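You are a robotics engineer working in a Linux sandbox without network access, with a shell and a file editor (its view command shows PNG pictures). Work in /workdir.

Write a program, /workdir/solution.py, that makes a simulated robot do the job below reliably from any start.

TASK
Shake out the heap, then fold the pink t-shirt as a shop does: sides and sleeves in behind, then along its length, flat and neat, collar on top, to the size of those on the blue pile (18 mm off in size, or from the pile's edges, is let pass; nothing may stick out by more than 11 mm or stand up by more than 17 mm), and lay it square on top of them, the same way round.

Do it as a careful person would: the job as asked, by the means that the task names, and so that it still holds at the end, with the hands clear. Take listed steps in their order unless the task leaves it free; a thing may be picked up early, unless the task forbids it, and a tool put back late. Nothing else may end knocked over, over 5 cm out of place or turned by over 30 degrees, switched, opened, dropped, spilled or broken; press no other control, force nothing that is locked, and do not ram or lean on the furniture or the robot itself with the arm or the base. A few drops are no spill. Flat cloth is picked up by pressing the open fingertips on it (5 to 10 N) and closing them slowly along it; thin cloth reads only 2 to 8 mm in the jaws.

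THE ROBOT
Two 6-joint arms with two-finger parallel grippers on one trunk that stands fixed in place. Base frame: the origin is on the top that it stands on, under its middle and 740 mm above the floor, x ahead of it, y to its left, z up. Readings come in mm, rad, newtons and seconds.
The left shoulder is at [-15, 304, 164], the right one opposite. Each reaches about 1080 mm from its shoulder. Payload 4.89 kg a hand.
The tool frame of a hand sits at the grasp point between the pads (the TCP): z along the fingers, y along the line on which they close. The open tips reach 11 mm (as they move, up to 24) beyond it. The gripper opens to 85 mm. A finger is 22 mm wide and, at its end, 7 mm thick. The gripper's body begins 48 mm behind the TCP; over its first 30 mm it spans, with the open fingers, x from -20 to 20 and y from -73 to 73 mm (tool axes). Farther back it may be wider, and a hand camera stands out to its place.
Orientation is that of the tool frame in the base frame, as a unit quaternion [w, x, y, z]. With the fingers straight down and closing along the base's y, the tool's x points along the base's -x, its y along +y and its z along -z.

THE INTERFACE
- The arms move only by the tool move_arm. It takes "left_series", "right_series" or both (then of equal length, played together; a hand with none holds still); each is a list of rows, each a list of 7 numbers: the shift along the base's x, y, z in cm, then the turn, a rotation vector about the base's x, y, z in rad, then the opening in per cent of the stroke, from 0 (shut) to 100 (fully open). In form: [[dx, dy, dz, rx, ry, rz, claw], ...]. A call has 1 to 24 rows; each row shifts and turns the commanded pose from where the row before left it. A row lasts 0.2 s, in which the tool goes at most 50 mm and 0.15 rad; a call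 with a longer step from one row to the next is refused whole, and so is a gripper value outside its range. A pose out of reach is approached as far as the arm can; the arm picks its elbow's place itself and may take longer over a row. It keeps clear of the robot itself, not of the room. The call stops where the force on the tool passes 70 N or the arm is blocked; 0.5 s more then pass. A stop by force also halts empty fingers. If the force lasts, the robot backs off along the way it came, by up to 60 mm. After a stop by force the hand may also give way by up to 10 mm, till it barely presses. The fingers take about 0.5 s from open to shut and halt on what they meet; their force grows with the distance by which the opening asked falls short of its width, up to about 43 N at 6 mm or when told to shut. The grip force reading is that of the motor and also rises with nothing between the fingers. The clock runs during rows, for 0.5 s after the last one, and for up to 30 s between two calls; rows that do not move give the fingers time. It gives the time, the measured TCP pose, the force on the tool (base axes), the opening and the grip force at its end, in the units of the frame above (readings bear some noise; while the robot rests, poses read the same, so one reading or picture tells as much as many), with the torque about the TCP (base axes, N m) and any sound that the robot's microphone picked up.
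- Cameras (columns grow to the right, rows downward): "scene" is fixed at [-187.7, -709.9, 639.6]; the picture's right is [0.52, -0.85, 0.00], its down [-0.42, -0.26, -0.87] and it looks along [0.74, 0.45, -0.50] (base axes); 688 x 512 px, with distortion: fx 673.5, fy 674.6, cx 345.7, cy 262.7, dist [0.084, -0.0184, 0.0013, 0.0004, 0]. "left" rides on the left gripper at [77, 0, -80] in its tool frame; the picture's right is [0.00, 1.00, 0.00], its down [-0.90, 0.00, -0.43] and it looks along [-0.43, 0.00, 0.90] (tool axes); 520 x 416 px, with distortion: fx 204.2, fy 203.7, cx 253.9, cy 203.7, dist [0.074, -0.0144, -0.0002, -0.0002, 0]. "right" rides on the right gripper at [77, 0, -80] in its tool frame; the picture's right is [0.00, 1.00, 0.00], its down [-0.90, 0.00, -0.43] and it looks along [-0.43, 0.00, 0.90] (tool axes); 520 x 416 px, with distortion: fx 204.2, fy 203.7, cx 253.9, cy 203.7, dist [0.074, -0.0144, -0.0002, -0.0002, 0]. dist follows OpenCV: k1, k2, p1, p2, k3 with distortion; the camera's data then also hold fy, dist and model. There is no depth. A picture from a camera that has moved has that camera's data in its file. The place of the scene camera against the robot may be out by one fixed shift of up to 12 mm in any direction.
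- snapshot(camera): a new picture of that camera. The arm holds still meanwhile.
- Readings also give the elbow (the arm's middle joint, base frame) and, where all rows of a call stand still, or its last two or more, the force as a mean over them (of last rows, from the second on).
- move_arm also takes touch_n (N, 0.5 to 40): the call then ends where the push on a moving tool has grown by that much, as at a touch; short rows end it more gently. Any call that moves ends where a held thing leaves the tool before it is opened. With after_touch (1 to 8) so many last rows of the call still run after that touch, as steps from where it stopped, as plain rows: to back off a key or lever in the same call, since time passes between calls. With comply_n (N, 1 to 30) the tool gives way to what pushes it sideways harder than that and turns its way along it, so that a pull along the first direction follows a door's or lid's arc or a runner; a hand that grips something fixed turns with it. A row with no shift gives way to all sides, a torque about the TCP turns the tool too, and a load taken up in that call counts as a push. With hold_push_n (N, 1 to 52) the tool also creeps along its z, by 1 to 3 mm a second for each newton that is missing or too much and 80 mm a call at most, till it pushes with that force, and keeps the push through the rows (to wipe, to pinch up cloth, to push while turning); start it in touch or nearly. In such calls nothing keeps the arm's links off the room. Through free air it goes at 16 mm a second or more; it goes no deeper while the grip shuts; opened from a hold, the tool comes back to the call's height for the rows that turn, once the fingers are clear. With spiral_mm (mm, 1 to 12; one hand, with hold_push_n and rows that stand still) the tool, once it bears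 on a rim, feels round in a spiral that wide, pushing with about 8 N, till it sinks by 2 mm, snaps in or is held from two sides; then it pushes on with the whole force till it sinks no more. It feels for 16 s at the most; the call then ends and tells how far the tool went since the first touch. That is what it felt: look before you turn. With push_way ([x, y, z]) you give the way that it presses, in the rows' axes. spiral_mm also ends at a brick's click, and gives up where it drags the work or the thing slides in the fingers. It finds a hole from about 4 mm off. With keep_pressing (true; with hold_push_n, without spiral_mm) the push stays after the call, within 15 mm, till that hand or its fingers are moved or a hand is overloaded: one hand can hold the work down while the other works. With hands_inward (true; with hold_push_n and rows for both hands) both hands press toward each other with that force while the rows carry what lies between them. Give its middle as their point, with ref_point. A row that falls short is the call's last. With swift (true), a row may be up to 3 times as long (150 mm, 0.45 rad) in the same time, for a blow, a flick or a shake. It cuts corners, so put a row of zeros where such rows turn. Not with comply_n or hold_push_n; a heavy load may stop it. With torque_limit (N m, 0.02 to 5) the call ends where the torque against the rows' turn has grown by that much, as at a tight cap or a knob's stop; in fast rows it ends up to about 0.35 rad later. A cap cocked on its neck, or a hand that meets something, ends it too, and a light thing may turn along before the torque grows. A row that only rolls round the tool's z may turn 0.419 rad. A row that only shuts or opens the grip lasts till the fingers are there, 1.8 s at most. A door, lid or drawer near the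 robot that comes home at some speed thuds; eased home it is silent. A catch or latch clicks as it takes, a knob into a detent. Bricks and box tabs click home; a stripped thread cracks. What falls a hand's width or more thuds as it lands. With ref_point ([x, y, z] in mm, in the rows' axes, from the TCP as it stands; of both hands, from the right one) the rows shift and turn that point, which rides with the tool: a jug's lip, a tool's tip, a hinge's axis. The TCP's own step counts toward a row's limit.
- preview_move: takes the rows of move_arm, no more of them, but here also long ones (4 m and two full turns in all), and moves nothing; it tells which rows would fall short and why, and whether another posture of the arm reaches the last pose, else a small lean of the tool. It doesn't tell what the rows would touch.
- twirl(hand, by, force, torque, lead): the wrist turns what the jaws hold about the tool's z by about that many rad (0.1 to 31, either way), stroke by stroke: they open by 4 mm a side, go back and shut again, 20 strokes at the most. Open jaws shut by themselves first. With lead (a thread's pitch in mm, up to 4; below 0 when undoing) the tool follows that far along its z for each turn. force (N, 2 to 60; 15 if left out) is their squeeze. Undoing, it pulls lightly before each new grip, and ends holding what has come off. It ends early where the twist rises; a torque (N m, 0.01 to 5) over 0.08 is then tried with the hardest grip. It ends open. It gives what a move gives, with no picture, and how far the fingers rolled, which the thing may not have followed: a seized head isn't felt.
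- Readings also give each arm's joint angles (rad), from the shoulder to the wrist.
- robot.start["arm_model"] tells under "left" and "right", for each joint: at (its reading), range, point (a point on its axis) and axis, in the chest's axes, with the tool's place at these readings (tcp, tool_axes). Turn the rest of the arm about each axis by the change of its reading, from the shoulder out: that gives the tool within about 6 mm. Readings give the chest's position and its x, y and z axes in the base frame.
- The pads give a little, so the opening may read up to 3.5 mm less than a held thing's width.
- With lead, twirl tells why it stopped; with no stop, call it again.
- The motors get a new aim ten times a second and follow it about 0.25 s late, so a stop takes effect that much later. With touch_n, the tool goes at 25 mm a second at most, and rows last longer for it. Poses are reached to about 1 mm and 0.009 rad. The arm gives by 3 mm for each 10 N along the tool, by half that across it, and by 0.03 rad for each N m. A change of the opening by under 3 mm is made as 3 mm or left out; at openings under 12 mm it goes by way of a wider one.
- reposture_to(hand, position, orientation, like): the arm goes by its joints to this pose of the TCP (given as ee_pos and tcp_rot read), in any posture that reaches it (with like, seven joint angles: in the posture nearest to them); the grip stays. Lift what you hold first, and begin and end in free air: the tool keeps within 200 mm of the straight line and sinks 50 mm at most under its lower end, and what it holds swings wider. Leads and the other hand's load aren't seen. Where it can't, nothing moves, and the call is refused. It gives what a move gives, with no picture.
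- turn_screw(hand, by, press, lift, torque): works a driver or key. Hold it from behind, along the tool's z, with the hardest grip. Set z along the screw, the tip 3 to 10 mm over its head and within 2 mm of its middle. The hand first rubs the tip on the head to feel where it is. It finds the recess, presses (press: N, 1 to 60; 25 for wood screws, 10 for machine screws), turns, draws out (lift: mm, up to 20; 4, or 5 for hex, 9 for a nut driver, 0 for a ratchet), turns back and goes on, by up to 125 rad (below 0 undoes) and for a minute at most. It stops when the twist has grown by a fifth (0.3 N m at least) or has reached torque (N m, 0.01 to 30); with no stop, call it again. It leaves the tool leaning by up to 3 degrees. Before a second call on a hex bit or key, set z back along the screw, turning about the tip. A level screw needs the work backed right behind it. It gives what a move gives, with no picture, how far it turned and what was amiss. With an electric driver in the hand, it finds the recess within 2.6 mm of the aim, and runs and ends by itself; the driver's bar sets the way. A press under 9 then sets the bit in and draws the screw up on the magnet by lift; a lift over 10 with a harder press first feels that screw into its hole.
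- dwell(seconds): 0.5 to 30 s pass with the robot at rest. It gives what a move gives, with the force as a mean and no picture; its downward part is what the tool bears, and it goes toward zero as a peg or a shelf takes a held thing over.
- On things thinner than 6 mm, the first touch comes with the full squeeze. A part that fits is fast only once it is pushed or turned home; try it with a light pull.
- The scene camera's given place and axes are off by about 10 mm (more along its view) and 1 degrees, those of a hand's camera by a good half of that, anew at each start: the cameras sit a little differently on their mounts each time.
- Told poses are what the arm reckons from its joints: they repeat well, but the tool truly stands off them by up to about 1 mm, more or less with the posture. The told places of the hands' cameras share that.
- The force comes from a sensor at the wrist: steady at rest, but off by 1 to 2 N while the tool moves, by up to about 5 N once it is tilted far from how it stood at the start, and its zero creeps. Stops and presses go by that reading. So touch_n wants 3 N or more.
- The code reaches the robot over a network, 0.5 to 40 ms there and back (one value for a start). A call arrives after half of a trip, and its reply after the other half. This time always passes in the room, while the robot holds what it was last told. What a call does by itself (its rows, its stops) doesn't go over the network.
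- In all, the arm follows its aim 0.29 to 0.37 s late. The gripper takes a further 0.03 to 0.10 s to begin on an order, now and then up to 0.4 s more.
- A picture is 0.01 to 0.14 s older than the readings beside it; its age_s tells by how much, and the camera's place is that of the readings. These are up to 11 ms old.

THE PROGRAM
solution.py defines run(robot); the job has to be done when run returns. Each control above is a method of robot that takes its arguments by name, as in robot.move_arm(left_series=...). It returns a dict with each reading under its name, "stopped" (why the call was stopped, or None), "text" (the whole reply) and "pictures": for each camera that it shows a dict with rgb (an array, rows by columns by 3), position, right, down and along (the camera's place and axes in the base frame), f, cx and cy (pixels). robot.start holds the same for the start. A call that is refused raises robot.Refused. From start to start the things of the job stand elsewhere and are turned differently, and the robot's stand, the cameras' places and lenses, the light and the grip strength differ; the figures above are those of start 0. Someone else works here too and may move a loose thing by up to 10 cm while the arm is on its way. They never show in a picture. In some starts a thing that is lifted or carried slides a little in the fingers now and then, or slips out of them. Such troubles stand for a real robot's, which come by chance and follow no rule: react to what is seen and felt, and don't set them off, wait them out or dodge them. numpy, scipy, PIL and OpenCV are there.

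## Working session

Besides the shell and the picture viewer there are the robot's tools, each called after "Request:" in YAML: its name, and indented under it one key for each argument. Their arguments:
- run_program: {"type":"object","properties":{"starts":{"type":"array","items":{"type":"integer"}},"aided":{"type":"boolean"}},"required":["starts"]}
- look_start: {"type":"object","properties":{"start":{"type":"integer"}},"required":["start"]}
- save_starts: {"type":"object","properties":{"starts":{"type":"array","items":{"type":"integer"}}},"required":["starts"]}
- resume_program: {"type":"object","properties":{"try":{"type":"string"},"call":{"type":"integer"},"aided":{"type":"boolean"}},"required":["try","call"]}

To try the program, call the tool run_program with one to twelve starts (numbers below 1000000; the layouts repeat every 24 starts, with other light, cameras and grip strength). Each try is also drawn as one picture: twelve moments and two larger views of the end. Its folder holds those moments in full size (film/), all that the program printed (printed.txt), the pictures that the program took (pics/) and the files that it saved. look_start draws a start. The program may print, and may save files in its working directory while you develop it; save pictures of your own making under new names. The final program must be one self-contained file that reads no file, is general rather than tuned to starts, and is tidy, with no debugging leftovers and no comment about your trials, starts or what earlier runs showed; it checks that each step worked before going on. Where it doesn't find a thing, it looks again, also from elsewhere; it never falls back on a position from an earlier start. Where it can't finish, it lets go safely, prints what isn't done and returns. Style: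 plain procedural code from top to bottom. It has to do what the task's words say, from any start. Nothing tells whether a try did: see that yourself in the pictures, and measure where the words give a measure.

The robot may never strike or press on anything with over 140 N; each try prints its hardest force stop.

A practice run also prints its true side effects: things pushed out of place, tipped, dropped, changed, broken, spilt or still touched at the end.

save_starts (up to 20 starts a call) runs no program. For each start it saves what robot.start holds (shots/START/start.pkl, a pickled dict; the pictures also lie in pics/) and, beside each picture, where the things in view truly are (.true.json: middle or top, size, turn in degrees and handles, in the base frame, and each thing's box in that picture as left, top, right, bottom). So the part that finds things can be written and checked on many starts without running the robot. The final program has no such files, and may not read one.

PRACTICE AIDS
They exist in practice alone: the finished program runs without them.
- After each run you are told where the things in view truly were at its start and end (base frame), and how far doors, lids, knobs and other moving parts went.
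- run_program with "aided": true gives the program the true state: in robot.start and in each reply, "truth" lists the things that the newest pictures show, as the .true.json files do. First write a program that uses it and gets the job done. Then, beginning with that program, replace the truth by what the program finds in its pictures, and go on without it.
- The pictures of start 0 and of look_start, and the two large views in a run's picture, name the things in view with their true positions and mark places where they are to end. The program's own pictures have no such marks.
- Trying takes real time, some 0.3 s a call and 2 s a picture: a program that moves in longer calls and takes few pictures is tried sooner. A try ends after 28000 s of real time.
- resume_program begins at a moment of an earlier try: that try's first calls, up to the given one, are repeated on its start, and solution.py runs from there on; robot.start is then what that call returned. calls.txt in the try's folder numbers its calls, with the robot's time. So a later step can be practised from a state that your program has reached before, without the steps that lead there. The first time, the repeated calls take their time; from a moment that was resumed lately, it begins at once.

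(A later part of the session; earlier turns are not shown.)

```bash
cd /workdir; wc -l core.py job.py dbg.py tmp/routeF.py tmp/resume_F.py; cat core.py
```

```text
  409 core.py
  589 job.py
   79 dbg.py
   71 tmp/routeF.py
   26 tmp/resume_F.py
 1174 total
import re

import cv2
import numpy as np
from scipy.optimize import least_squares
from scipy.spatial.transform import Rotation as Rot

HANDS = ("left", "right")
SIDE = {"left": 1, "right": -1}
OTHER = {"left": "right", "right": "left"}
BASE = {"left": np.array([60., 420.]), "right": np.array([60., -420.])}
QUARTER = np.pi / 2
CELL = 2.
ORIGIN = np.array([-140., -660.])
GRID = np.stack(np.meshgrid(np.arange(ORIGIN[0], 760, CELL), np.arange(ORIGIN[1], 680, CELL), indexing="ij"), -1)

state = {}


def note(*args):
    pass


def show(*args, **options):
    pass


def say(*args):
    print(round(state["reply"]["time"]), *args)


def unit(v):
    return np.asarray(v, float) / max(np.linalg.norm(v), 1e-9)


def down(yaw=0., pitch=0.):
    return Rot.from_euler("ZY", [yaw, pitch]) * Rot.from_rotvec([0, np.pi, 0])


def lean(rot, toward):
    """Tips the tool so that its fingers point toward [x, y], by that vector's length in rad."""
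    return Rot.from_rotvec([toward[1], -toward[0], 0]) * rot


def inward(hand, pitch=0.):
    return down(-SIDE[hand] * QUARTER, pitch)


def measured(hand):
    w, x, y, z = state["reply"][hand + "_tcp_rot"]
    return np.array(state["reply"][hand + "_ee_pos"], float), Rot.from_quat([x, y, z, w])


def place(hand):
    return state["aim"][hand][0].copy()


def to(point=None, rot=None, gap=None, rows=1):
    return point, rot, gap, rows


def tip(gap):
    """How far the fingertips reach beyond the TCP at this opening."""
    return np.sqrt(57.15 ** 2 - (gap / 2 - 6) ** 2) - 33.65


def into_wall(hand, point, rot, gap):
    """How far the hand and the forearm's end, taken as a few balls with a margin, would reach into the wall."""
    balls = [([0, side * (gap / 2 + 3), tip(gap) - 12], 13) for side in (1, -1)]
    balls += [([0, side * (44 + gap / 8), -62], 22) for side in (1, -1)]
    balls += [([80, 0, -88], 27), ([-55, 0, -150], 25), ([0, 0, -242], 62)]
    wrist = point - rot.apply([0, 0, 242])
    dx, dy = wrist[:2] - BASE[hand]
    swing = np.arctan2(SIDE[hand] * dy, dx) + np.arcsin(134 / max(np.hypot(dx, dy), 134))
    forearm = wrist[0] - 127 * np.sin(swing) - 100 * np.cos(swing) + 70
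    return max(forearm, *(point[0] + rot.apply(centre)[0] + radius for centre, radius in balls)) + 6 - state["wall"]


def eased(hand, point, rot, gap):
    """Leans the tool about its fingertips as far as the wall and the arm's own base call for."""
    for _ in range(18):
        tcp = point - rot.apply([0, 0, tip(gap)])
        wrist = (tcp - rot.apply([0, 0, 242]))[:2] - BASE[hand]
        if into_wall(hand, tcp, rot, gap) > 0:
            rot = lean(rot, [0.04, 0])
        elif np.linalg.norm(wrist) < 272:
            rot = lean(rot, -0.04 * unit(wrist))
    return rot


def tips(hand, xy, z, rot, gap=None, rows=1):
    """A waypoint that is given by the place of the shut fingertips."""
    point = np.array([*xy, z])
    rot = eased(hand, point, rot, gap or 0.)
    return to(point - rot.apply([0, 0, tip(0)]), rot, gap, rows)


def plan(ways, step):
    ways = {hand: way if isinstance(way, list) else [way] for hand, way in ways.items()}
    poses = {hand: [(*state["aim"][hand], state["gap"][hand])] for hand in ways}
    for k in range(max(map(len, ways.values()))):
        legs, count = {}, 1
        for hand, way in ways.items():
            p0, r0, g0 = poses[hand][-1]
            p, r, g, rows = way[k] if k < len(way) else to()
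            shift = np.zeros(3) if p is None else np.array(p, float) - p0
            twist = (r0 * inward(hand).inv()).as_rotvec()
            turn = np.zeros(3) if r is None else (r * inward(hand).inv()).as_rotvec() - twist
            legs[hand] = p0, twist, shift, turn, g0 if g is None else g
            count = max(count, rows, np.linalg.norm(shift) / step, np.linalg.norm(turn) / (0.0029 * max(step, 48)))
        count = int(np.ceil(count))
        for hand, (p0, twist, shift, turn, gap) in legs.items():
            poses[hand] += [(p0 + shift * i / count, Rot.from_rotvec(twist + turn * i / count) * inward(hand), gap)
                            for i in range(1, count + 1)]
    return {hand: [(p - [max(into_wall(hand, p, r, gap), 0), 0, 0], r, gap) for p, r, gap in path[1:]]
            for hand, path in poses.items()}


def rows_for(hand, path):
    rows, (p0, r0) = [], state["aim"][hand]
    for p, r, gap in path:
        if np.linalg.norm(p - p0) < 0.05:
            p = p + [0, 0, 0.1]
        rows.append([*((p - p0) / 10).tolist(), *(r * r0.inv()).as_rotvec().tolist(), float(np.clip(gap / 0.85, 0, 100))])
        p0, r0 = p, r
    return rows, (p0, r0)


def move(step=45., touch=None, **ways):
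    paths = plan(ways, step)
    options = {"touch_n": touch} if touch else {}
    while any(paths.values()):
        series, ends = {}, {}
        for hand, path in paths.items():
            series[hand + "_series"], ends[hand] = rows_for(hand, path[:24])
        rows = np.array(list(series.values()))
        swift = np.linalg.norm(rows[..., :3], axis=2).max() > 4.95 or np.linalg.norm(rows[..., 3:6], axis=2).max() > 0.148
        reply = state["reply"] = state["robot"].move_arm(**series, **options, swift=bool(swift))
        note(reply)
        row = re.search(r"stopped in row (\d+)", reply["text"])
        done = min(int(row.group(1)) if row else 24, rows.shape[1])
        state["gap"].update({hand: path[done - 1][2] for hand, path in paths.items()})
        if reply["stopped"] or "out of reach" in reply["text"]:
            state["aim"] = {hand: measured(hand) for hand in HANDS}
            if "near the other arm" in reply["text"] and step > 8:
                step = min(step / 2, 20)
            elif "left the tool" not in reply["text"]:
                return False
            rest = {hand: [to(*pose) for pose in path[done - 1:]] for hand, path in paths.items()}
            paths = plan(rest, step * 1.05)
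        else:
            state["aim"].update(ends)
            paths = {hand: path[24:] for hand, path in paths.items()}
    return True


def in_reach(**ways):
    series = {hand + "_series": rows_for(hand, path[:24])[0] for hand, path in plan(ways, 150.).items()}
    return "every row is in reach" in state["robot"].preview_move(**series)["text"]


def pinch(spots, gap=50., base=0., push=7., drift=None):
    """Presses the open fingertips on the cloth; gives the waypoints that shut them along it, or None."""
    rots = {hand: eased(hand, np.array([*xy, base]), rot, gap) for hand, (xy, rot) in spots.items()}

    def tcp(hand, z, width):
        slant, across = rots[hand].apply([[0, 0, 1], [0, 1, 0]])
        rise = 11 * abs(rots[hand].apply([1, 0, 0])[2]) + (width / 2 + 4) * abs(across[2])
        xy = spots[hand][0] + (0 if drift is None else drift * (gap - width) / 2)
        return np.array([*xy, z + rise]) - slant * tip(width)

    if not move(90, **{hand: [to(tcp(hand, base + 70, gap), rots[hand], gap), to(tcp(hand, base + 26, gap))]
                       for hand in spots}):
        return None
    zero = {hand: state["reply"][hand + "_contact_force"][2] for hand in spots}
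    if not move(**{hand: to(tcp(hand, base + 1, gap), rows=2) for hand in spots}):
        return None
    ways, gaps = {}, gap * np.array([1, 0.75, 0.5, 0.25, 0, 0, 0])
    for hand in spots:
        felt = state["reply"][hand + "_contact_force"][2] - zero[hand]
        z = base + 1 + (np.clip((felt - push) / 3.3, -4.5, 12) if felt > 1.2 or base else 0)
        ways[hand] = [to(tcp(hand, z, gaps[i + 1]) + [0, 0, 0.6 * (i % 2)], gap=gaps[i]) for i in range(6)]
    return ways


def holds(*hands):
    return all(state["reply"][hand + "_width"] > 0.8 for hand in hands)


def look(hand):
    pic = state["robot"].snapshot(camera=hand)["pictures"][hand]
    pic["hand"] = hand
    return pic


def camera(pic, mount=None):
    mount = state["mount"][pic["hand"]] if mount is None else mount
    axes = np.array([pic["right"], pic["down"], pic["along"]])
    return pic["position"] + mount[:3] @ axes, Rot.from_rotvec(mount[3:]).as_matrix() @ axes


def from_above(pic, image, z=0., grid=GRID):
    origin, axes = camera(pic)
    q = (np.dstack([grid, np.full(grid.shape[:2], z)]) - origin) @ axes.T
    x, y = (q[..., i] / np.maximum(q[..., 2], 1e-3) for i in (0, 1))
    k1, k2, p1, p2, k3 = pic["dist"]
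    r2 = np.minimum(x * x + y * y, 3.5)
    bend = 1 + k1 * r2 + k2 * r2 ** 2 + k3 * r2 ** 3
    u = pic["f"] * (x * bend + 2 * p1 * x * y + p2 * (r2 + 2 * x * x)) + pic["cx"]
    v = pic["fy"] * (y * bend + p1 * (r2 + 2 * y * y) + 2 * p2 * x * y) + pic["cy"]
    return cv2.remap(image, np.float32(u), np.float32(v), cv2.INTER_LINEAR)


def colours(pic):
    r, g, b = cv2.split(cv2.GaussianBlur(np.float32(pic["rgb"]), (0, 0), 0.7))
    total = r + g + b + 30
    return {"pink": (r + b - 2 * g) / total, "blue": (b - r) / total, "warm": (r - g) / total}


def table_detail(pic):
    hue = colours(pic)
    bare = np.float32((hue["pink"] < 0.1) & (hue["blue"] < 0.05))
    bare[int(pic["cy"]) + 25:] = 0
    grey = np.log(from_above(pic, np.float32(pic["rgb"]).sum(2)) + 30)
    usable = cv2.erode(np.uint8(from_above(pic, bare) > 0.99), np.ones((49, 49), np.uint8)) > 0
    return cv2.GaussianBlur(grey, (0, 0), 1.2) - cv2.GaussianBlur(grey, (0, 0), 5), usable


def same_spots(first, second, half=20, search=16):
    (a, usable_a), (b, usable_b), far, found = first, second, half + search, []
    for r in range(90, a.shape[0] - far, 24):
        for c in range(far, a.shape[1] - far, 24):
            if not (usable_a[r, c] and usable_b[r, c]):
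                continue
            score = cv2.matchTemplate(b[r - far:r + far + 1, c - far:c + far + 1],
                                      a[r - half:r + half + 1, c - half:c + half + 1], cv2.TM_CCOEFF_NORMED)
            u, v = np.unravel_index(score.argmax(), score.shape)
            if score[u, v] < 0.7 or min(u, v) < 1 or max(u, v) >= 2 * search:
                continue
            s = score[u - 1:u + 2, v - 1:v + 2].astype(float)
            mixed = (s[2, 2] + s[0, 0] - s[0, 2] - s[2, 0]) / 4
            curve = np.array([[s[2, 1] + s[0, 1] - 2 * s[1, 1], mixed], [mixed, s[1, 2] + s[1, 0] - 2 * s[1, 1]]])
            if np.linalg.eigvalsh(curve).max() < -0.01:
                shift = np.array([u, v]) - search - np.linalg.solve(curve, [s[2, 1] - s[0, 1], s[1, 2] - s[1, 0]]) / 2
                found.append([[*GRID[r, c], 0], [*(GRID[r, c] + shift * CELL), 0]])
    return np.reshape(found, (-1, 2, 3))


def calibrate(pics):
    details, pairs = [table_detail(pic) for pic in pics], []
    for i in range(len(pics)):
        for j in range(i):
            spots = same_spots(details[i], details[j])
            pairs.append([(pic, (spots[:, k] - camera(pic)[0]) @ camera(pic)[1].T)
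                          for k, pic in enumerate((pics[i], pics[j]))])

    def mounts(x):
        return dict(zip(HANDS, x.reshape(2, 6) * [5, 5, 5, 0.01, 0.01, 0.01]))

    def errors(x):
        out = [0.7 * x]
        for pair in pairs:
            hits = []
            for pic, rays in pair:
                origin, axes = camera(pic, mounts(x)[pic["hand"]])
                rays = rays @ axes
                hits.append(origin[:2] - rays[:, :2] * origin[2] / rays[:, 2:])
            out.append((hits[0] - hits[1]).ravel())
        return np.concatenate(out)

    rough = least_squares(errors, np.zeros(12), loss="soft_l1").x
    fit = least_squares(errors, rough, loss="cauchy")
    state["mount"] = mounts(fit.x)


def find_wall(pics):
    steps = 0
    for pic in pics:
        hue = colours(pic)
        warm = cv2.GaussianBlur(from_above(pic, hue["warm"]), (0, 0), 1.5)
        seen = cv2.erode(np.uint8(from_above(pic, np.float32(hue["pink"] < 0.1)) > 0.99), np.ones((15, 15), np.uint8))
        steps = steps + np.clip(np.roll(warm, 3, 0) - np.roll(warm, -3, 0), -0.05, 0.05) * seen
    score = np.convolve(steps[:, np.abs(GRID[0, :, 1]) < 450].mean(1), np.ones(5), "same")
    xs = GRID[:, 0, 0]
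    return xs[np.argmax(score * (xs > 420))]


def shirt_mask(pics, z=4.):
    mask = np.any([from_above(pic, colours(pic)["pink"], z) > 0.15 for pic in pics], 0)
    mask = cv2.morphologyEx(np.uint8(mask), cv2.MORPH_OPEN, np.ones((3, 3), np.uint8))
    count, labels, stats, _ = cv2.connectedComponentsWithStats(mask)
    if count < 2:
        return mask > 0
    return labels == 1 + np.argmax(stats[1:, cv2.CC_STAT_AREA])


def outline(mask):
    contours, _ = cv2.findContours(np.uint8(mask), cv2.RETR_EXTERNAL, cv2.CHAIN_APPROX_NONE)
    return max(contours, key=len)[:, 0, ::-1] * CELL + ORIGIN


HALF_SHIRT = np.array([[0, 0], [0, 174], [285, 174], [272, 212], [356, 266], [428, 149], [470, 56], [452, 0]], float)


def sample(image, points):
    cells = np.float32((points - ORIGIN) / CELL).reshape(-1, points.shape[-2], 2)
    return cv2.remap(image, cells[..., 1], cells[..., 0], cv2.INTER_LINEAR).reshape(points.shape[:-1])


def depth_inside(mask):
    inside, outside = (cv2.distanceTransform(np.uint8(m), cv2.DIST_L2, 5) for m in (mask, ~mask))
    return CELL * np.where(mask, inside - 0.5, 0.5 - outside).astype(np.float32)


def rim(corners, spacing=12.):
    points, normals = [], []
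    for a, b in zip(corners[:-1], corners[1:]):
        count = max(1, round(np.linalg.norm(b - a) / spacing))
        points += [a + (b - a) * (i + 0.5) / count for i in range(count)]
        normals += [unit([a[1] - b[1], b[0] - a[0]])] * count
    return np.array(points), np.array(normals)


def axes_at(angle, side):
    c, s = np.cos(angle), np.sin(angle)
    return np.array([[c, s], [-s * side, c * side]])


def begin(robot):
    state.update(robot=robot, reply=robot.dwell(seconds=0.5), wall=np.inf, mount={hand: np.zeros(6) for hand in HANDS})
    state["aim"] = {hand: measured(hand) for hand in HANDS}
    state["gap"] = {hand: 85. if state["reply"][hand + "_width"] > 18 else 0. for hand in HANDS}


def survey():
    pics = []
    for left, right in (
            (to([400, 330, 420], inward("left", 0.2), 85), to([400, -180, 540], down(0, 0.25), 85)),
            (to([400, 180, 540], down(0, 0.25)), to([400, -330, 420], inward("right", 0.2))),
            (to([290, 170, 260], down(0, 0.4)), to([400, -220, 260], down(-0.6, 0.1))),
            (to([400, 150, 240], down(0.6, 0.1)), to([380, -330, 330], down(0, 0.44)))):
        move(110, left=[left, to()], right=[right, to()])
        pics += [look(hand) for hand in HANDS]
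    calibrate(pics)
    state["wall"] = find_wall(pics)
    return pics


def largest(mask):
    mask = cv2.morphologyEx(np.uint8(mask), cv2.MORPH_OPEN, np.ones((3, 3), np.uint8))
    count, labels, stats, _ = cv2.connectedComponentsWithStats(mask)
    return labels == 1 + np.argmax(stats[1:, cv2.CC_STAT_AREA]) if count > 1 else mask > 0


def match(mask, corners, middle, frames, reach=(120, 80)):
    """Fits a part of an outline to the mask; gives its origin, its axes and the share of it that fits."""
    depth = depth_inside(mask)
    soft = np.clip(depth / 10, -1, 1)
    points, normals = rim(np.asarray(corners, float))
    shifts = np.stack(np.meshgrid(*(np.arange(-r, r + 1, 8.) for r in reach)), -1).reshape(-1, 1, 2)
    centre, best = GRID[mask].mean(0), (-np.inf,)
    for angle, side in frames:
        axes = axes_at(angle, side)
        origins = centre - middle @ axes + shifts
        score = (sample(soft, origins + (points - 8 * normals) @ axes)
                 - sample(soft, origins + (points + 8 * normals) @ axes)).mean(1)
        if score.max() > best[0]:
            best = score.max(), side, np.array([*origins[score.argmax(), 0], angle * 300])

    def misses(x):
        return sample(depth, x[:2] + points @ axes_at(x[2] / 300, best[1])).astype(float)

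    fit = least_squares(misses, best[2], lambda x: np.transpose([(misses(x + d) - misses(x - d)) / 2 for d in np.eye(3)]),
                        loss="cauchy", f_scale=4)
    return fit.x[:2], axes_at(fit.x[2] / 300, best[1]), np.mean(np.abs(fit.fun) < 8)


def ring_darkness(pic, centre, axes, z, arc=(-1.2, 1.2)):
    """How much darker than the cloth round it the front neckband is, looked for near this centre."""
    grey = np.log(np.float32(pic["rgb"]).sum(2) + 10)
    turns = np.linspace(*arc, 25)
    ways = np.column_stack([-np.cos(turns), np.sin(turns)])
    best = -1.
    for s in range(-12, 13, 3):
        for t in range(-12, 13, 3):
            rings = centre + ([s, t] + np.array([44., 56, 58, 60, 71])[:, None, None] * ways) @ axes
            shade = from_above(pic, grey, z, rings)
            best = max(best, np.median(np.minimum(shade[0], shade[4]) - shade[1:4].mean(0)))
    return best


PILE_HALF = np.array([[-117, 0], [-113, 94], [-40, 104], [77, 106], [92, 100], [115, 92], [117, 0]], float)


def find_pile(pic):
    mask = largest(from_above(pic, colours(pic)["blue"], 28.) > 0.08)
    if mask.sum() * CELL ** 2 < 25000:
        return None
    shape = np.vstack([PILE_HALF, PILE_HALF[-2::-1] * [1, -1]])
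    fits = [match(mask, shape, np.zeros(2), [(quarter * QUARTER + a, 1) for a in np.arange(-0.8, 0.81, 0.08)], (32, 32))
            for quarter in range(4)]
    rings = [ring_darkness(pic, centre + 100 * axes[0], axes, 38.) for centre, axes, share in fits]
    return (*fits[np.argmax(rings)], rings)


def fit_far_half(mask):
    """Fits the half of the shirt that lies toward the wall: s runs from hem to collar, t to the wall."""
    frames = [(-side * QUARTER + a, side) for side in (1, -1) for a in np.arange(-0.6, 0.71, 0.05)]
    return match(mask, np.vstack([[0, 50], HALF_SHIRT[1:-1]]), np.array([240., 0]), frames)
```

```bash
cd /workdir; cat job.py
```

```text
from core import *

PATIENCE = 900.
FOLD = 103.
PILE_TOP = 41.
PILE_SIZE = np.array([244., 215.])
V = dict(tilt=0.65, depth=50.)


def both(*poses):
    return {hand: [pose[hand] for pose in poses] for hand in HANDS}


def then(first, second):
    count = max(map(len, first.values()))
    return {hand: first.get(hand, [to()] * count) + second[hand] for hand in HANDS}


def turned(hand, way):
    """The tool pointing down, closing along this way, with its camera on the outer side."""
    return Rot.from_rotvec([0, 0, np.arctan2(way[1], way[0])]) * inward(hand)


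def abreast(x, y, span, z, rows=1):
    return {hand: tips(hand, [x, y + SIDE[hand] * span / 2], z, inward(hand), rows=rows) for hand in HANDS}


def off_pile(points):
    centre, axes = state["pile"]
    return (np.abs((points - centre) @ axes.T) - [125, 112]).max(-1)


def let_go(shift, gap=30.):
    move(60, **{hand: [to(gap=gap, rows=3), to(place(hand) + [*shift, 70])] for hand in HANDS})


def put_down():
    """Lowers whatever the hands still hold onto the free part of the table, and opens them."""
    if any(state["gap"][hand] < 1 and holds(hand) and place(hand)[2] > 70 for hand in HANDS):
        span = np.clip(np.linalg.norm(place("left") - place("right")), 190, 420)
        height = np.clip(max(place(hand)[2] for hand in HANDS), 200, 420)
        move(60, **both(*(abreast(state["wall"] - 200, -120, span, z) for z in (height, 60))))
    let_go([0, 0], 50)


def look_down(hand, xy, height):
    """The waypoint from which the hand's camera looks straight down from this place."""
    rot = down(0, 0.44)
    return to(np.array([*xy, height]) - rot.apply([77, 0, -80]), rot, 85)


def overview(z=470., xy=None):
    xy = [state["wall"] - 230, -70] if xy is None else xy
    move(110, left=[to([*place("left")[:2], max(170, place("left")[2])]), to([400, 400, 350], down(), 85)],
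         right=[to([*place("right")[:2], max(170, place("right")[2])]), to([*xy, z], down(0, 0.2), 85), to()])
    return look("right")


def find_shirt(z):
    """Looks for the shirt from one place after another; gives its mask, or None."""
    for xy in ([state["wall"] - 230, -240], [state["wall"] - 230, 60], [330, -450]):
        mask = shirt_mask([overview(430., xy)], z)
        if mask.sum() * CELL ** 2 > 15000:
            return mask
    return None


def far_end(mask, origin):
    points = GRID[mask]
    end = points[np.argmax(np.linalg.norm(points - origin, axis=1))]
    return end - 16 * unit(end - points[np.linalg.norm(points - end, axis=1) < 45].mean(0))


def draw_line(hand, closing, length):
    """Lifts and shakes the shirt, draws it out on the table and gives the place of its trailing end."""
    side, other, top, x = SIDE[hand], OTHER[hand], min(650, length + 90), min(480, state["wall"] - 140)
    high, low = to([x - 20, side * 20, top], inward(hand, -0.8)), to([x - 20, side * 20, top - 90])
    move(80, **{hand: closing + [to([*place(hand)[:2], 120]), high],
                other: [to(gap=60)] + [to()] * (len(closing) - 1) + [
                    to([*place(other)[:2], max(130, place(other)[2])]), to([x - 20, -side * 400, 330], inward(other), 85)]})
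    if not holds(hand):
        return None
    move(100, **{hand: [low, high, low, high, to(rows=2)]})
    move(75, **{hand: [to([x, -side * 20, top - 70]), to([x, side * (length * 0.45 - 20), top * 0.42], inward(hand, -0.4)),
                       to([x, side * (length - 60), 50], inward(hand))],
                other: [to(), to(), to([x, -side * 150, 380])]})
    pic = look(other)
    end = far_end(shirt_mask([pic], 8.), place(hand)[:2])
    show("line", pic, [end])
    return end if holds(hand) else None


def find_corner(spot):
    """Draws the shirt out by this spot, or else by its middle, so that a corner trails; gives that corner's place."""
    heaped, length = state["heaped"], 560
    if spot is None:
        mask = find_shirt(50. if heaped else 10.)
        if mask is None:
            return None
        middle = GRID[mask].mean(0)
        spot = far_end(mask, middle + [0, 40])
        if heaped or off_pile(spot) < 40:
            spot, length = (middle, 340) if heaped else (GRID.reshape(-1, 2)[np.argmax(depth_inside(mask))], 420)
    rot = eased("right", np.array([*spot, 20.]), inward("right"), 85)
    move(100, right=tips("right", spot, 180, rot, 85), left=to([420, 560, 330], inward("left")))
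    if heaped:
        move(100, right=tips("right", spot, 22, rot))
        closing = {"right": [to(gap=gap) for gap in (68, 51, 34, 17, 0, 0, 0, 0)]}
    else:
        closing = pinch({"right": (spot, rot)}, base=PILE_TOP * (off_pile(spot) < 25))
    state["heaped"] = False
    return closing and draw_line("right", closing["right"], length)


def stretch(most):
    move(right=to(place("right") - [0, most, 0], rows=most // 5), touch=3.)
    return place("left")[1] - place("right")[1]


def shake_out(corner):
    """From one corner to the opposite one, from there to one side of the shirt, which is shaken and laid flat."""
    wall = state["wall"]
    closing = pinch({"left": (corner, inward("left"))}, 55)
    end = closing and draw_line("left", closing["left"], 560)
    closing = end is not None and pinch({"right": (end, inward("right"))}, 55)
    if not closing:
        return False
    span, x = np.linalg.norm(place("left")[:2] - end), max(215, wall - 380)
    move(80, **then(closing, both(abreast(400, -50, span, 230), abreast(x + 60, -50, span, 420), abreast(x + 60, -50, span, 340),
                                  abreast(x + 60, -50, span, 420), abreast(x, -50, span, 420, 3))))
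    if not holds(*HANDS):
        return False
    move(60, **both(abreast(x, -50, span, 320), abreast((x + wall - 75) / 2, -50, span, 150), abreast(wall - 75, -50, span, 17)))
    move(90, left=[to(gap=50, rows=2), to(place("left") + [-20, 0, 80]), to([wall - 210, 60, 440], down(0, 0.2), 85), to()])
    pic, held = look("left"), place("right")[:2]
    mask = shirt_mask([pic])
    edge = outline(mask)
    apex = edge[np.argmin(edge @ [1, 0.5])]
    edge = edge[(np.linalg.norm(edge - held, axis=1) < 405) & (np.linalg.norm(edge - apex, axis=1) < 165)
                & (off_pile(edge) > 10) & (edge[:, 1] > held[1] + 120)]
    if not len(edge):
        return False
    spot = edge[np.argmax(edge @ [-1, 1])]
    spot = spot + 14 * unit(GRID[mask][np.linalg.norm(GRID[mask] - spot, axis=1) < 40].mean(0) - spot)
    show("diag", pic, [spot])
    closing = pinch({"left": (spot, turned("left", (spot - held)[::-1] * [1, -1]))}, 45)
    if not closing:
        return False
    lift = {"left": to([spot[0] + 30, spot[1], 200]), "right": to([held[0] - 30, held[1] + 20, 50])}
    span = np.linalg.norm(spot - held) + 22
    steep = [{"left": tips("left", [wall - 200, 30], z + np.sqrt(max(span ** 2 - 190 ** 2, 0)), inward("left", -0.7)),
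              "right": tips("right", [wall - 200, -140], z, inward("right", -0.5))} for z in (70, 280, 190, 280, 190)]
    high, low = abreast(wall - 200, -40, span, 500), abreast(wall - 200, -40, span, 420)
    move(80, **then(closing, both(lift, *steep, high, low, high)))
    if not holds(*HANDS):
        return False
    lay_flat(span)
    return True


def folding_place():
    """Where the middle of the hem is to lie, and the shirt's axes there."""
    axes = axes_at(QUARTER + 0.25, -1)
    origin = np.array([0.62 * state["wall"] - 15, -355.])
    while origin[1] > -470 and off_pile(origin + np.array([[480, -FOLD], [505, -80], [505, 0], [505, 80]]) @ axes).min() < 0:
        origin[1] -= 5
    return origin, axes


def lay_flat(span):
    """Lays the hanging shirt down from the wall toward the robot."""
    origin, axes = folding_place()
    ends = {hand: origin + np.array([224 + SIDE[hand] * span / 2, -FOLD]) @ axes for hand in HANDS}
    room = {hand: (state["wall"] - 28 - ends[hand][0]) / axes[1, 0] for hand in HANDS}

    def pose(left, right, z, rows=1):
        spots = {"left": ends["left"] + left * axes[1], "right": ends["right"] + right * axes[1]}
        middle, along = (spots["left"] + spots["right"]) / 2, unit(spots["left"] - spots["right"])
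        return {hand: tips(hand, middle + SIDE[hand] * span / 2 * along, z, turned(hand, along[::-1] * [1, -1]), rows=rows)
                for hand in HANDS}

    move(50, **both(pose(room["left"], room["right"], 420), pose(room["left"], room["right"], 378, 3),
                    pose(260, min(room["right"], 290), 275), pose(130, 150, 130), pose(38, 45, 35), pose(0, 0, 12, 2)))
    let_go(15 * axes[1])


def edges_at(mask, origin, axes, places, half=10):
    """The least and the greatest t of the cloth at these values of s."""
    points = (outline(mask) - origin) @ axes.T
    rows = [points[np.abs(points[:, 0] - s) < half, 1] for s in places]
    return np.array([[row.min(), row.max()] if len(row) else [0, 0] for row in rows]) + [-1, 1]


def ends_at(mask, origin, axes, t, half=4):
    """The least and the greatest s of the cloth at this value of t."""
    return edges_at(mask, origin, axes[::-1], [t], half)[0]


def hang_by_fold_line(spots, axes):
    """Lifts the shirt by the fold line of its far side and lays it down turned over, with that side folded in."""
    closing = pinch({hand: (spot, turned(hand, axes[1])) for hand, spot in zip(HANDS, spots)}, 34)
    if not closing:
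        return False
    x, y = state["wall"] - 200, spots[:, 1].mean() / 2
    lift = {hand: to([spot[0] - 30, spot[1], 150]) for hand, spot in zip(HANDS, spots)}
    move(80, **then(closing, both(lift, abreast(x, y, 410, 430), abreast(x, y, 410, 370), abreast(x, y, 410, 430))))
    if not holds(*HANDS):
        return False
    span = stretch(50)
    say("span", span)
    lay_flat(span - 10)
    return True


def near_fold(mask, origin, axes):
    """The frame of the fold on the robot's side, with its origin at the hem, and how far that fold is from straight."""
    places = np.arange(30, 420, 32.)
    edge = edges_at(mask, origin, axes, places)[:, 0]
    slope, offset = np.polyfit(places, edge, 1)
    along = unit([1, slope] @ axes)
    return origin + offset * axes[1], np.array([along, [along[1], -along[0]]]), np.abs(edge - offset - slope * places).max()


def landmarks(mask, origin, axes):
    """The hem's far corner, the far sleeve's tip and the middle between the collar's tips, in the near fold's frame."""
    points = (outline(mask) - origin) @ axes.T
    collar = [points[np.argmax(points[:, 0] - 999 * (np.abs(points[:, 1] - FOLD - t) > 35))] for t in (-56, 56)]
    return points[np.argmax(points @ [-1, 1])], points[np.argmax(points @ [0.1, 1])], np.mean(collar, 0)


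def front_up(tips_middle, axes):
    """Looks closely at the collar for the two dark arcs that edge the neckband at the front."""
    move(110, right=[look_down("right", tips_middle - 13 * axes[0], 190), to()])
    pic = look("right")
    grey = cv2.GaussianBlur(np.log(np.float32(pic["rgb"]).sum(2) + 10), (0, 0), 0.8)
    turns = np.linspace(0, 1.2, 24)
    rings = np.arange(50., 82)[:, None, None] * np.column_stack([-np.cos(turns), np.sin(turns)])
    best = 0.
    for s in range(-13, 13, 2):
        for t in range(-10, 11, 2):
            shade = from_above(pic, grey, 3., tips_middle + ([s, t] + rings) @ axes)
            dip = (shade[:-8] + shade[8:]) / 2 - shade[4:-4]
            best = max(best, np.percentile(dip[2:7].max(0), 30) + np.percentile(dip[16:23].max(0), 30))
    show("face", None, tips_middle, axes, 3)
    say("  neckband", round(float(best), 3))
    return best > 0.105


def fold_first_side():
    """Turns the shirt over by a fold line till it lies flat, back up, with its near side folded in.

    Gives its mask and the fold's frame; else a corner of the hem to start again from, if one is known."""
    for cycle in range(7):
        mask = shirt_mask([overview()])
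        origin, axes, share = fit_far_half(mask)
        show("flat", None, [], [origin + HALF_SHIRT @ axes])
        say("fit", round(share, 2), "collar side", round(axes[0, 1], 2))
        if share < 0.62:
            return None, None
        if axes[0, 1] < 0:
            return None, origin + np.array([20, 150]) @ axes
        base, frame, lines = origin, axes, (FOLD, FOLD)
        if cycle:
            start, along, bow = near_fold(mask, origin, axes)
            corner, sleeve, collar = landmarks(mask, start, along)
            say("  bow", round(bow), "corner", corner, "sleeve", sleeve, "collar", collar)
            if abs(collar[0] - corner[0] - 480) < 30 and sleeve[1] - collar[1] > 225:
                neat = bow < 9 and abs(corner[1] - FOLD - 174) < 19 and abs(collar[1] - FOLD) < 16
                if neat and not front_up(start + collar @ along, along):
                    return (mask, start, along), None
                base, frame, lines = start, along, (collar[1] + FOLD, corner[1] + FOLD - 174)
        ends = [ends_at(mask, base, frame, t) for t in lines]
        spots = base + np.array([[ends[0][1] - 18, lines[0]], [ends[1][0] + 15, lines[1]]]) @ frame
        show("pick", None, spots)
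        if not hang_by_fold_line(spots, axes):
            break
    return None, None


def fold_far_side(mask, origin, axes):
    """Takes the far side by the hem's corner and the sleeve's tip and turns it over onto the back."""
    points = (outline(mask) - origin) @ axes.T
    corner, sleeve, collar = landmarks(mask, origin, axes)
    edge = points[np.abs(points[:, 0] - corner[0] - 16) < 8, 1].max()
    gap = 30
    pins = {"right": np.array([corner[0] + 14, edge - 27]), "left": sleeve - [3, gap - 8]}
    slack = {"right": 0, "left": max(collar[1] + 262 - sleeve[1], 0)}
    show("flap", None, [origin + pin @ axes for pin in pins.values()])
    ways = pinch({hand: (origin + (pins[hand] + [0, gap / 2]) @ axes, turned(hand, axes[1])) for hand in HANDS}, gap,
                 drift=-0.8 * axes[1])
    if not ways:
        return False
    line, rest, wipes = 2 * FOLD + 2, {"right": 10, "left": 11}, {}
    for hand, (s, t) in pins.items():
        reach = t + slack[hand] - line
        for a in np.linspace(0, np.pi, 10)[1:]:
            share = (1 - np.cos(a)) / 2
            spot = origin + np.array([s, t + (line - reach - t) * share]) @ axes
            rot = lean(turned(hand, axes[1]), 0.35 * share * axes[1])
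            ways[hand].append(tips(hand, spot, 0.8 * reach * np.sin(a) + 4 + (rest[hand] - 2) * share, rot))
        ways[hand].append(to())
        wipes[hand] = [to(gap=20, rows=3)] + [tips(hand, spot - far * axes[1], z, turned(hand, axes[1]), rows=rows)
                                              for far, z, rows in ((8, rest[hand], 1), (45, rest[hand], 3), (50, 80, 1))]
    move(45, **ways)
    done = holds(*HANDS)
    move(45, **wipes)
    return done


def box(mask, toward):
    """The middle, the axes (the first one nearest to toward, the second to its right) and the size of the cloth."""
    points = outline(mask)
    angle = np.radians(cv2.minAreaRect(np.float32(points))[2])
    axes = max((axes_at(angle + k * QUARTER, -1) for k in range(4)), key=lambda a: a[0] @ toward)
    points = points @ axes.T
    return (points.max(0) + points.min(0)) / 2 @ axes, axes, np.ptp(points, axis=0) + CELL


def look_at_strip(origin, axes):
    """Gives the shirt's mask if it lies as an even strip of the right width."""
    mask = shirt_mask([overview(400., origin + np.array([235, FOLD]) @ axes)], 8.)
    middle, axes, size = box(mask, axes[0])
    edges = edges_at(mask, middle, axes, np.linspace(35 - size[0] / 2, size[0] / 2 - 65, 9))
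    show("strip", None, middle, axes, 8)
    say("strip", size, edges[:, 0], np.ptp(edges, axis=1))
    even = np.ptp(edges, axis=0).max() < 22 and np.abs(np.ptp(edges[4:], axis=1).max() - PILE_SIZE[1] + 3) < 16
    return mask if even and 450 < size[0] < 520 else None


def tilted(hand, axes, tilt):
    """The tool closing along the strip, with its fingers pointing this far toward the collar."""
    return lean(turned(hand, -axes[0]), tilt * axes[0])


def fold_in_half(mask):
    """Carries the hem over onto the shoulders. The far hand grips first and leans aside to make room for the near one."""
    middle, axes, size = box(mask, folding_place()[1][0])
    origin = middle - size[0] / 2 * axes[0]
    points = (outline(mask) - origin) @ axes.T
    hem, top = edges_at(mask, origin, axes, [30, 410])
    across = dict(zip(HANDS, hem[::-1] + [-19, 19]))
    grips = {hand: np.array([points[np.abs(points[:, 1] - t) < 10, 0].min() + 10, t]) for hand, t in across.items()}
    far, near = (origin + grips[hand] @ axes for hand in HANDS)
    show("hem", None, [far, near])
    aside = tips("right", [350, near[1] - 170], 170, tilted("right", axes, 0), 44)
    move(110, right=aside, left=tips("left", far + [-30, 330], 200, tilted("left", axes, 0), 44))
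    tilt = next((a for a in (0, -0.08, -0.16, -0.24)
                 if in_reach(left=[tips("left", far - [0, 12], z, tilted("left", axes, a)) for z in (80, 0)])), -0.32)
    say("hem tilt", tilt)
    ways = pinch({"left": (far, tilted("left", axes, tilt))}, 44, drift=0.7 * axes[0])
    if not ways:
        return False
    ways["left"].append(tips("left", far + 20 * axes[0], 14, tilted("left", axes, -0.6)))
    move(45, **ways)
    ways = holds("left") and pinch({"right": (near, tilted("right", axes, 0))}, 44, drift=0.7 * axes[0])
    if not ways:
        return False
    arcs = {hand: [] for hand in HANDS}
    for hand, (s, t) in grips.items():
        start, end = np.array([s + 20, t]), np.array([size[0] - 55, t + top.mean() - hem.mean()])
        for a in np.linspace(0, np.pi, 10)[1:]:
            share = (1 - np.cos(a)) / 2
            rot = tilted(hand, axes, -0.15 * share - 0.6 * (1 - share) * (hand == "left"))
            arcs[hand].append(tips(hand, origin + (start + (end - start) * share) @ axes, 165 * np.sin(a) + 4 + 20 * share, rot))
        arcs[hand].append(to())
    done = move(45, **then(ways, arcs)) and holds(*HANDS)
    wipe = np.clip(min(off_pile(place(hand)[:2]) for hand in HANDS) - 28, 12, 38)
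    move(45, **{hand: [to(gap=20, rows=3), to(place(hand) + [*(wipe * axes[0]), -3], rows=3),
                       to(place(hand) + [*((wipe + 4) * axes[0]), 70])] for hand in HANDS})
    move(70, left=to(place("left") + [60, 120, 80]), right=to(place("right") + [20, -80, 80]))
    return done


def pat(spots, way, z):
    """Presses the open fingertips of the right hand on each of these spots that it can reach."""
    rows = []
    for spot in spots:
        rot = eased("right", np.array([*spot, z]), turned("right", way), 36)
        low = np.array([*spot, z + 11 * abs(rot.apply([1, 0, 0])[2])]) - rot.apply([0, 0, tip(36)])
        if in_reach(right=[to(low + [0, 0, 110], rot), to(low)]):
            rows += [to(low + [0, 0, 48], rot, 36), to(low, rows=2), to(), to(low + [0, 0, 48])]
    say("pats", len(rows) // 4)
    if rows:
        move(70, right=[to(rows[0][0] + [0, 0, 60], rows[0][1], 36), *rows, to(rows[-1][0] + [0, 0, 80])])


def press_packet(mask):
    """Draws the packet away from the pile, if the hands need room there, and presses it flat."""
    middle, axes, size = box(mask, folding_place()[1][0])
    short = -off_pile(middle + np.array([[size[0] / 2 + 50, t] for t in (-100, 0, 100)]) @ axes).min()
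    say("short", round(short))
    ways = short > 0 and pinch({"right": (middle - (size[0] / 2 - 10) * axes[0], tilted("right", axes, 0.25))}, 40, -1., drift=axes[0])
    if ways:
        grip, far = ways["right"][-1][0], short + 25
        move(45, right=ways["right"] + [to(grip + [*(-10 * axes[0]), 4]), to(grip + [*(-far * axes[0]), 4], rows=5),
                                        to(gap=24, rows=3), to(grip + [*(-(far + 15) * axes[0]), 70])])
        middle = middle - (far - 15) * axes[0]
    pat([middle + np.array([s, t]) @ axes for s in (14 - size[0] / 2, 50 - size[0] / 2, 20) for t in (-72, 0, 72)], axes[1], 0.)


def shoulder_dropped(hand):
    """Whether cloth shows well beyond the fingers, on the side of the packet's open end."""
    pic = look(hand)
    rows, columns = np.nonzero(colours(pic)["pink"] > 0.15)
    out, below = SIDE[hand] * (pic["cx"] - columns) / pic["f"], (rows - pic["cy"]) / pic["f"]
    say("  beyond", hand, [int(np.sum((out > a) & (out < 0.7) & (np.abs(below) < 0.55))) for a in (0.1, 0.16, 0.22, 0.28)])
    return np.sum((out > 0.22) & (out < 0.7) & (np.abs(below) < 0.55)) > 60


def scoop(grips, gaps, axes):
    """Shuts the outer fingers along the table, under the packet's open end, while the inner ones stay on these spots."""

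    def pose(hand, gap, z):
        tilt = min(np.arcsin(min(12 / (gap + 6), 1)), V["tilt"])
        rot = tilted(hand, axes, -tilt)
        middle = [*(grips[hand] + gap / 2 * np.cos(tilt) * axes[0]), z + (gap / 2 + 6) * np.sin(tilt)]
        return middle - rot.apply([0, 0, tip(gap)]), rot

    if not move(100, **{hand: [to(*pose(hand, gap, z), gap) for z in (150, 32)] for hand, gap in gaps.items()}):
        return False
    if not move(**{hand: to(*pose(hand, gap, -1.5), rows=2) for hand, gap in gaps.items()}):
        return False
    widths = {hand: [*np.linspace(gap, 14, 7), 9, 9, 9] for hand, gap in gaps.items()}
    return move(**{hand: [to(*pose(hand, w[i + 1], -1.5 + 0.8 * (i % 2)), w[i] * (w[i] > 12)) for i in range(9)]
                   for hand, w in widths.items()})


def take_packet(mask):
    """Takes the packet by the corners of its open end; gives its axes, the length that hangs and the hands' span."""
    middle, axes, size = box(mask, folding_place()[1][0])
    origin = middle - size[0] / 2 * axes[0]
    sides = edges_at(mask, origin, axes, [size[0] - 70])[0]
    across = dict(zip(HANDS, sides[::-1] + [-25, 25]))
    ends = {hand: ends_at(mask, origin, axes, t, 10)[1] for hand, t in across.items()}
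    hang = min(ends.values()) - V["depth"]
    say("hang", round(hang), "sides", sides, ends)
    grips = {hand: origin + np.array([hang, t]) @ axes for hand, t in across.items()}

    def lifted(*steps):
        return both(*({hand: tips(hand, grips[hand] - back * axes[0], z, tilted(hand, axes, -0.38)) for hand in HANDS}
                      for back, z in steps))

    move(110, **{hand: tips(hand, grips[hand] + [0, 20 + 40 * SIDE[hand]], 190, tilted(hand, axes, -0.2), 60) for hand in HANDS})
    if not scoop(grips, {hand: min(ends[hand] + 5 - hang, 75) for hand in HANDS}, axes):
        let_go([0, 0], 40)
        return None
    move(45, **lifted((10, 50), (40, 95)))
    dropped = [shoulder_dropped(hand) for hand in HANDS]
    show("hang")
    if any(dropped) or not holds(*HANDS):
        move(45, **lifted((10, 50), (-6, 14)))
        move(45, **{hand: [to(gap=24, rows=3), to(place(hand) + [*(45 * axes[0]), 0], rows=3), to(place(hand) + [*(50 * axes[0]), 90])]
                    for hand in HANDS})
        return None
    move(45, **lifted((90, 150), (170, PILE_TOP + hang)))
    return axes, hang, np.ptp(sides) - 48


def lay_on_pile(axes, hang, span):
    """Carries the hanging packet to the pile's far end and lays it down toward the collar's end, turned over."""
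    centre, (along, _) = state["pile"]
    first, last = np.arctan2(*-axes[0][::-1]), np.arctan2(*along[::-1])
    start = np.mean([place(hand) + state["aim"][hand][1].apply([0, 0, tip(0)]) for hand in HANDS], 0)[:2]
    out, high = centre + 190 * along, PILE_TOP + hang + 30

    def pose(xy, z, angle=last, leans=np.zeros((2, 2)), rows=1):
        frame, poses = axes_at(angle, 1), {}
        for hand, toward in zip(HANDS, leans):
            rot = lean(turned(hand, frame[0]), toward @ frame)
            poses[hand] = to(np.array([*(xy + SIDE[hand] * span / 2 * frame[1]), z]) - rot.apply([0, 0, tip(0)]), rot, rows=rows)
        return poses

    if not move(45, **both(*(pose(start + (out - start) * share, high, first + (last - first) * min(1.3 * share, 1))
                             for share in np.linspace(0, 1, 8)[1:]))) or not holds(*HANDS):
        return False
    end, final = hang - 116, np.array([[-0.7, 0], [-0.7, 0]])
    for left in np.arange(0, 0.8, 0.15):
        leans = np.array([[-0.6, left], [-0.7, max(left - 0.15, 0)]])
        ways = both(pose(centre + 40 * along, high, last, leans), pose(centre - 120 * along, high, last, leans),
                    pose(centre - 120 * along, high - 36, last, leans, 4), pose(centre - 44 * along, high - 100, last, leans),
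                    pose(centre + (end - 40) * along, PILE_TOP + 50, last, (leans + final) / 2),
                    pose(centre + end * along, PILE_TOP + 18, last, final, 3))
        if in_reach(**ways):
            break
    say("lay leans", round(left, 2))
    if not move(35, **ways) or not holds(*HANDS):
        return False
    move(45, **{hand: [to(gap=26, rows=3), to(place(hand) + [*(65 * along), 3], rows=4), to(place(hand) + [*(75 * along), 90])]
                for hand in HANDS})
    return True


def stroke(start, far, across, z):
    """Sets both hands lightly on the stacked shirt and draws its upper half this far toward the collar's end."""
    centre, axes = state["pile"]

    def pose(u, height, rows=1):
        return {hand: tips(hand, centre + np.array([u, SIDE[hand] * across]) @ axes, PILE_TOP + height,
                           turned(hand, axes[0]), 28, rows) for hand in HANDS}

    move(60, **both(pose(start, 80), pose(start, z, 3), pose(start, z)))
    move(60, **both(pose(start + far, z, 4), pose(start + far, z), pose(start + far, 90, 2)))


def locate_pile(pic):
    found = find_pile(pic)
    if found and found[2] > 0.5:
        state["pile"] = found[0], found[1] @ axes_at(0.023, 1)
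    say("pile", found and (found[0], found[1][0], round(found[2], 2), np.round(found[3], 3)))
    return bool(found and found[2] > 0.5)


def look_at_packet():
    """Looks at the pile again and at the packet; gives the packet's mask if its size and shape are right."""
    origin, axes = folding_place()
    x, y = origin + np.array([330, 0]) @ axes
    centre = state["pile"][0]
    move(110, left=[to([max(centre[0] + 90, 240), max(centre[1], y + 240), 300], down(0, 0.4), 85), to()],
         right=[to([x + 30, y - 10, 330], down(0, 0.3), 85), to()])
    locate_pile(look("left"))
    mask = shirt_mask([look("right")], 12.)
    middle, axes, size = box(mask, axes[0])
    filled = mask.sum() * CELL ** 2 / size.prod()
    show("packet", None, middle, axes, 12)
    say("packet", size, round(filled, 2))
    return mask if np.all(np.abs(size - PILE_SIZE - [10, 0]) < 22) and filled > 0.83 else None


def look_at_result():
    """Looks down on the pile; gives by how much the shirt's edges miss the pile's, and how far cloth sticks out."""
    centre, axes = state["pile"]
    raised = {hand: to([*place(hand)[:2], max(place(hand)[2], 200)]) for hand in HANDS}
    move(110, left=[raised["left"], to([state["wall"] - 170, 520, 330], down(), 85), to([330, 780, 380], down(0.7))],
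         right=[raised["right"], to(), look_down("right", [max(centre[0] + 60, 180), centre[1] - 20], 435), to()])
    pic = look("right")
    mask = shirt_mask([pic], PILE_TOP + 15)
    show("result", None, centre, axes, PILE_TOP + 15)
    if not mask.any():
        return np.inf, np.inf
    points = (outline(mask) - centre) @ axes.T
    low, high = points.min(0) - 1 + PILE_SIZE / 2, points.max(0) + 1 - PILE_SIZE / 2
    middle, own, size = box(mask, axes[0])
    sides = [*edges_at(mask, middle, own, np.arange(-90, 91, 10), 5).T, edges_at(mask, middle, own[::-1], np.arange(-80, 81, 10), 5)[:, 0]]
    out = max(np.abs(side).max() - np.median(np.abs(side)) for side in sides)
    say("result low", low, "high", high, "size", size, "angle", np.degrees(np.arcsin(own[0] @ axes[1])).round(1), "out", round(out, 1))
    return np.abs([low, high, size - PILE_SIZE]).max(), out


def fold_and_stack(mask, origin, axes):
    """From the flat shirt with one side folded in to the packet on the pile; gives the step that failed, or None."""
    fold_far_side(mask, origin, axes)
    mask = look_at_strip(origin, axes)
    if mask is None:
        return "folding in the second side"
    mask = look_at_packet() if fold_in_half(mask) else None
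    if mask is None:
        return "folding it along its length"
    press_packet(mask)
    for _ in range(3):
        mask = look_at_packet()
        held = mask is not None and take_packet(mask)
        if held or mask is None:
            break
    if not held:
        return "picking up the folded shirt"
    if not lay_on_pile(*held) or look_at_result()[0] > 25:
        return "laying it on the pile"
    centre, axes = state["pile"]
    pat([centre + np.array([s, t]) @ axes for s in (-95, -35, 30, 90) for t in (-72, 0, 72)], -axes[1], PILE_TOP)
    miss, out = look_at_result()
    return None if miss < 16 and out < 10 else "laying it square and neat on the pile"


def run(robot):
    begin(robot)
    pics = survey()
    if not any(locate_pile(pics[k]) for k in (4, 2, 6, 0, 1)):
        print("Not done: the blue pile was not found.")
        return
    state["heaped"], spot, undone = True, None, "shaking out the shirt"
    while undone and state["reply"]["time"] < PATIENCE:
        corner, flat, spot = find_corner(spot), None, None
        if corner is not None and shake_out(corner):
            flat, spot = fold_first_side()
        undone = fold_and_stack(*flat) if flat else "shaking out the shirt"
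        say("UNDONE", undone)
        if undone:
            put_down()
    print(f"Not done: {undone} failed." if undone else "Done.")
```

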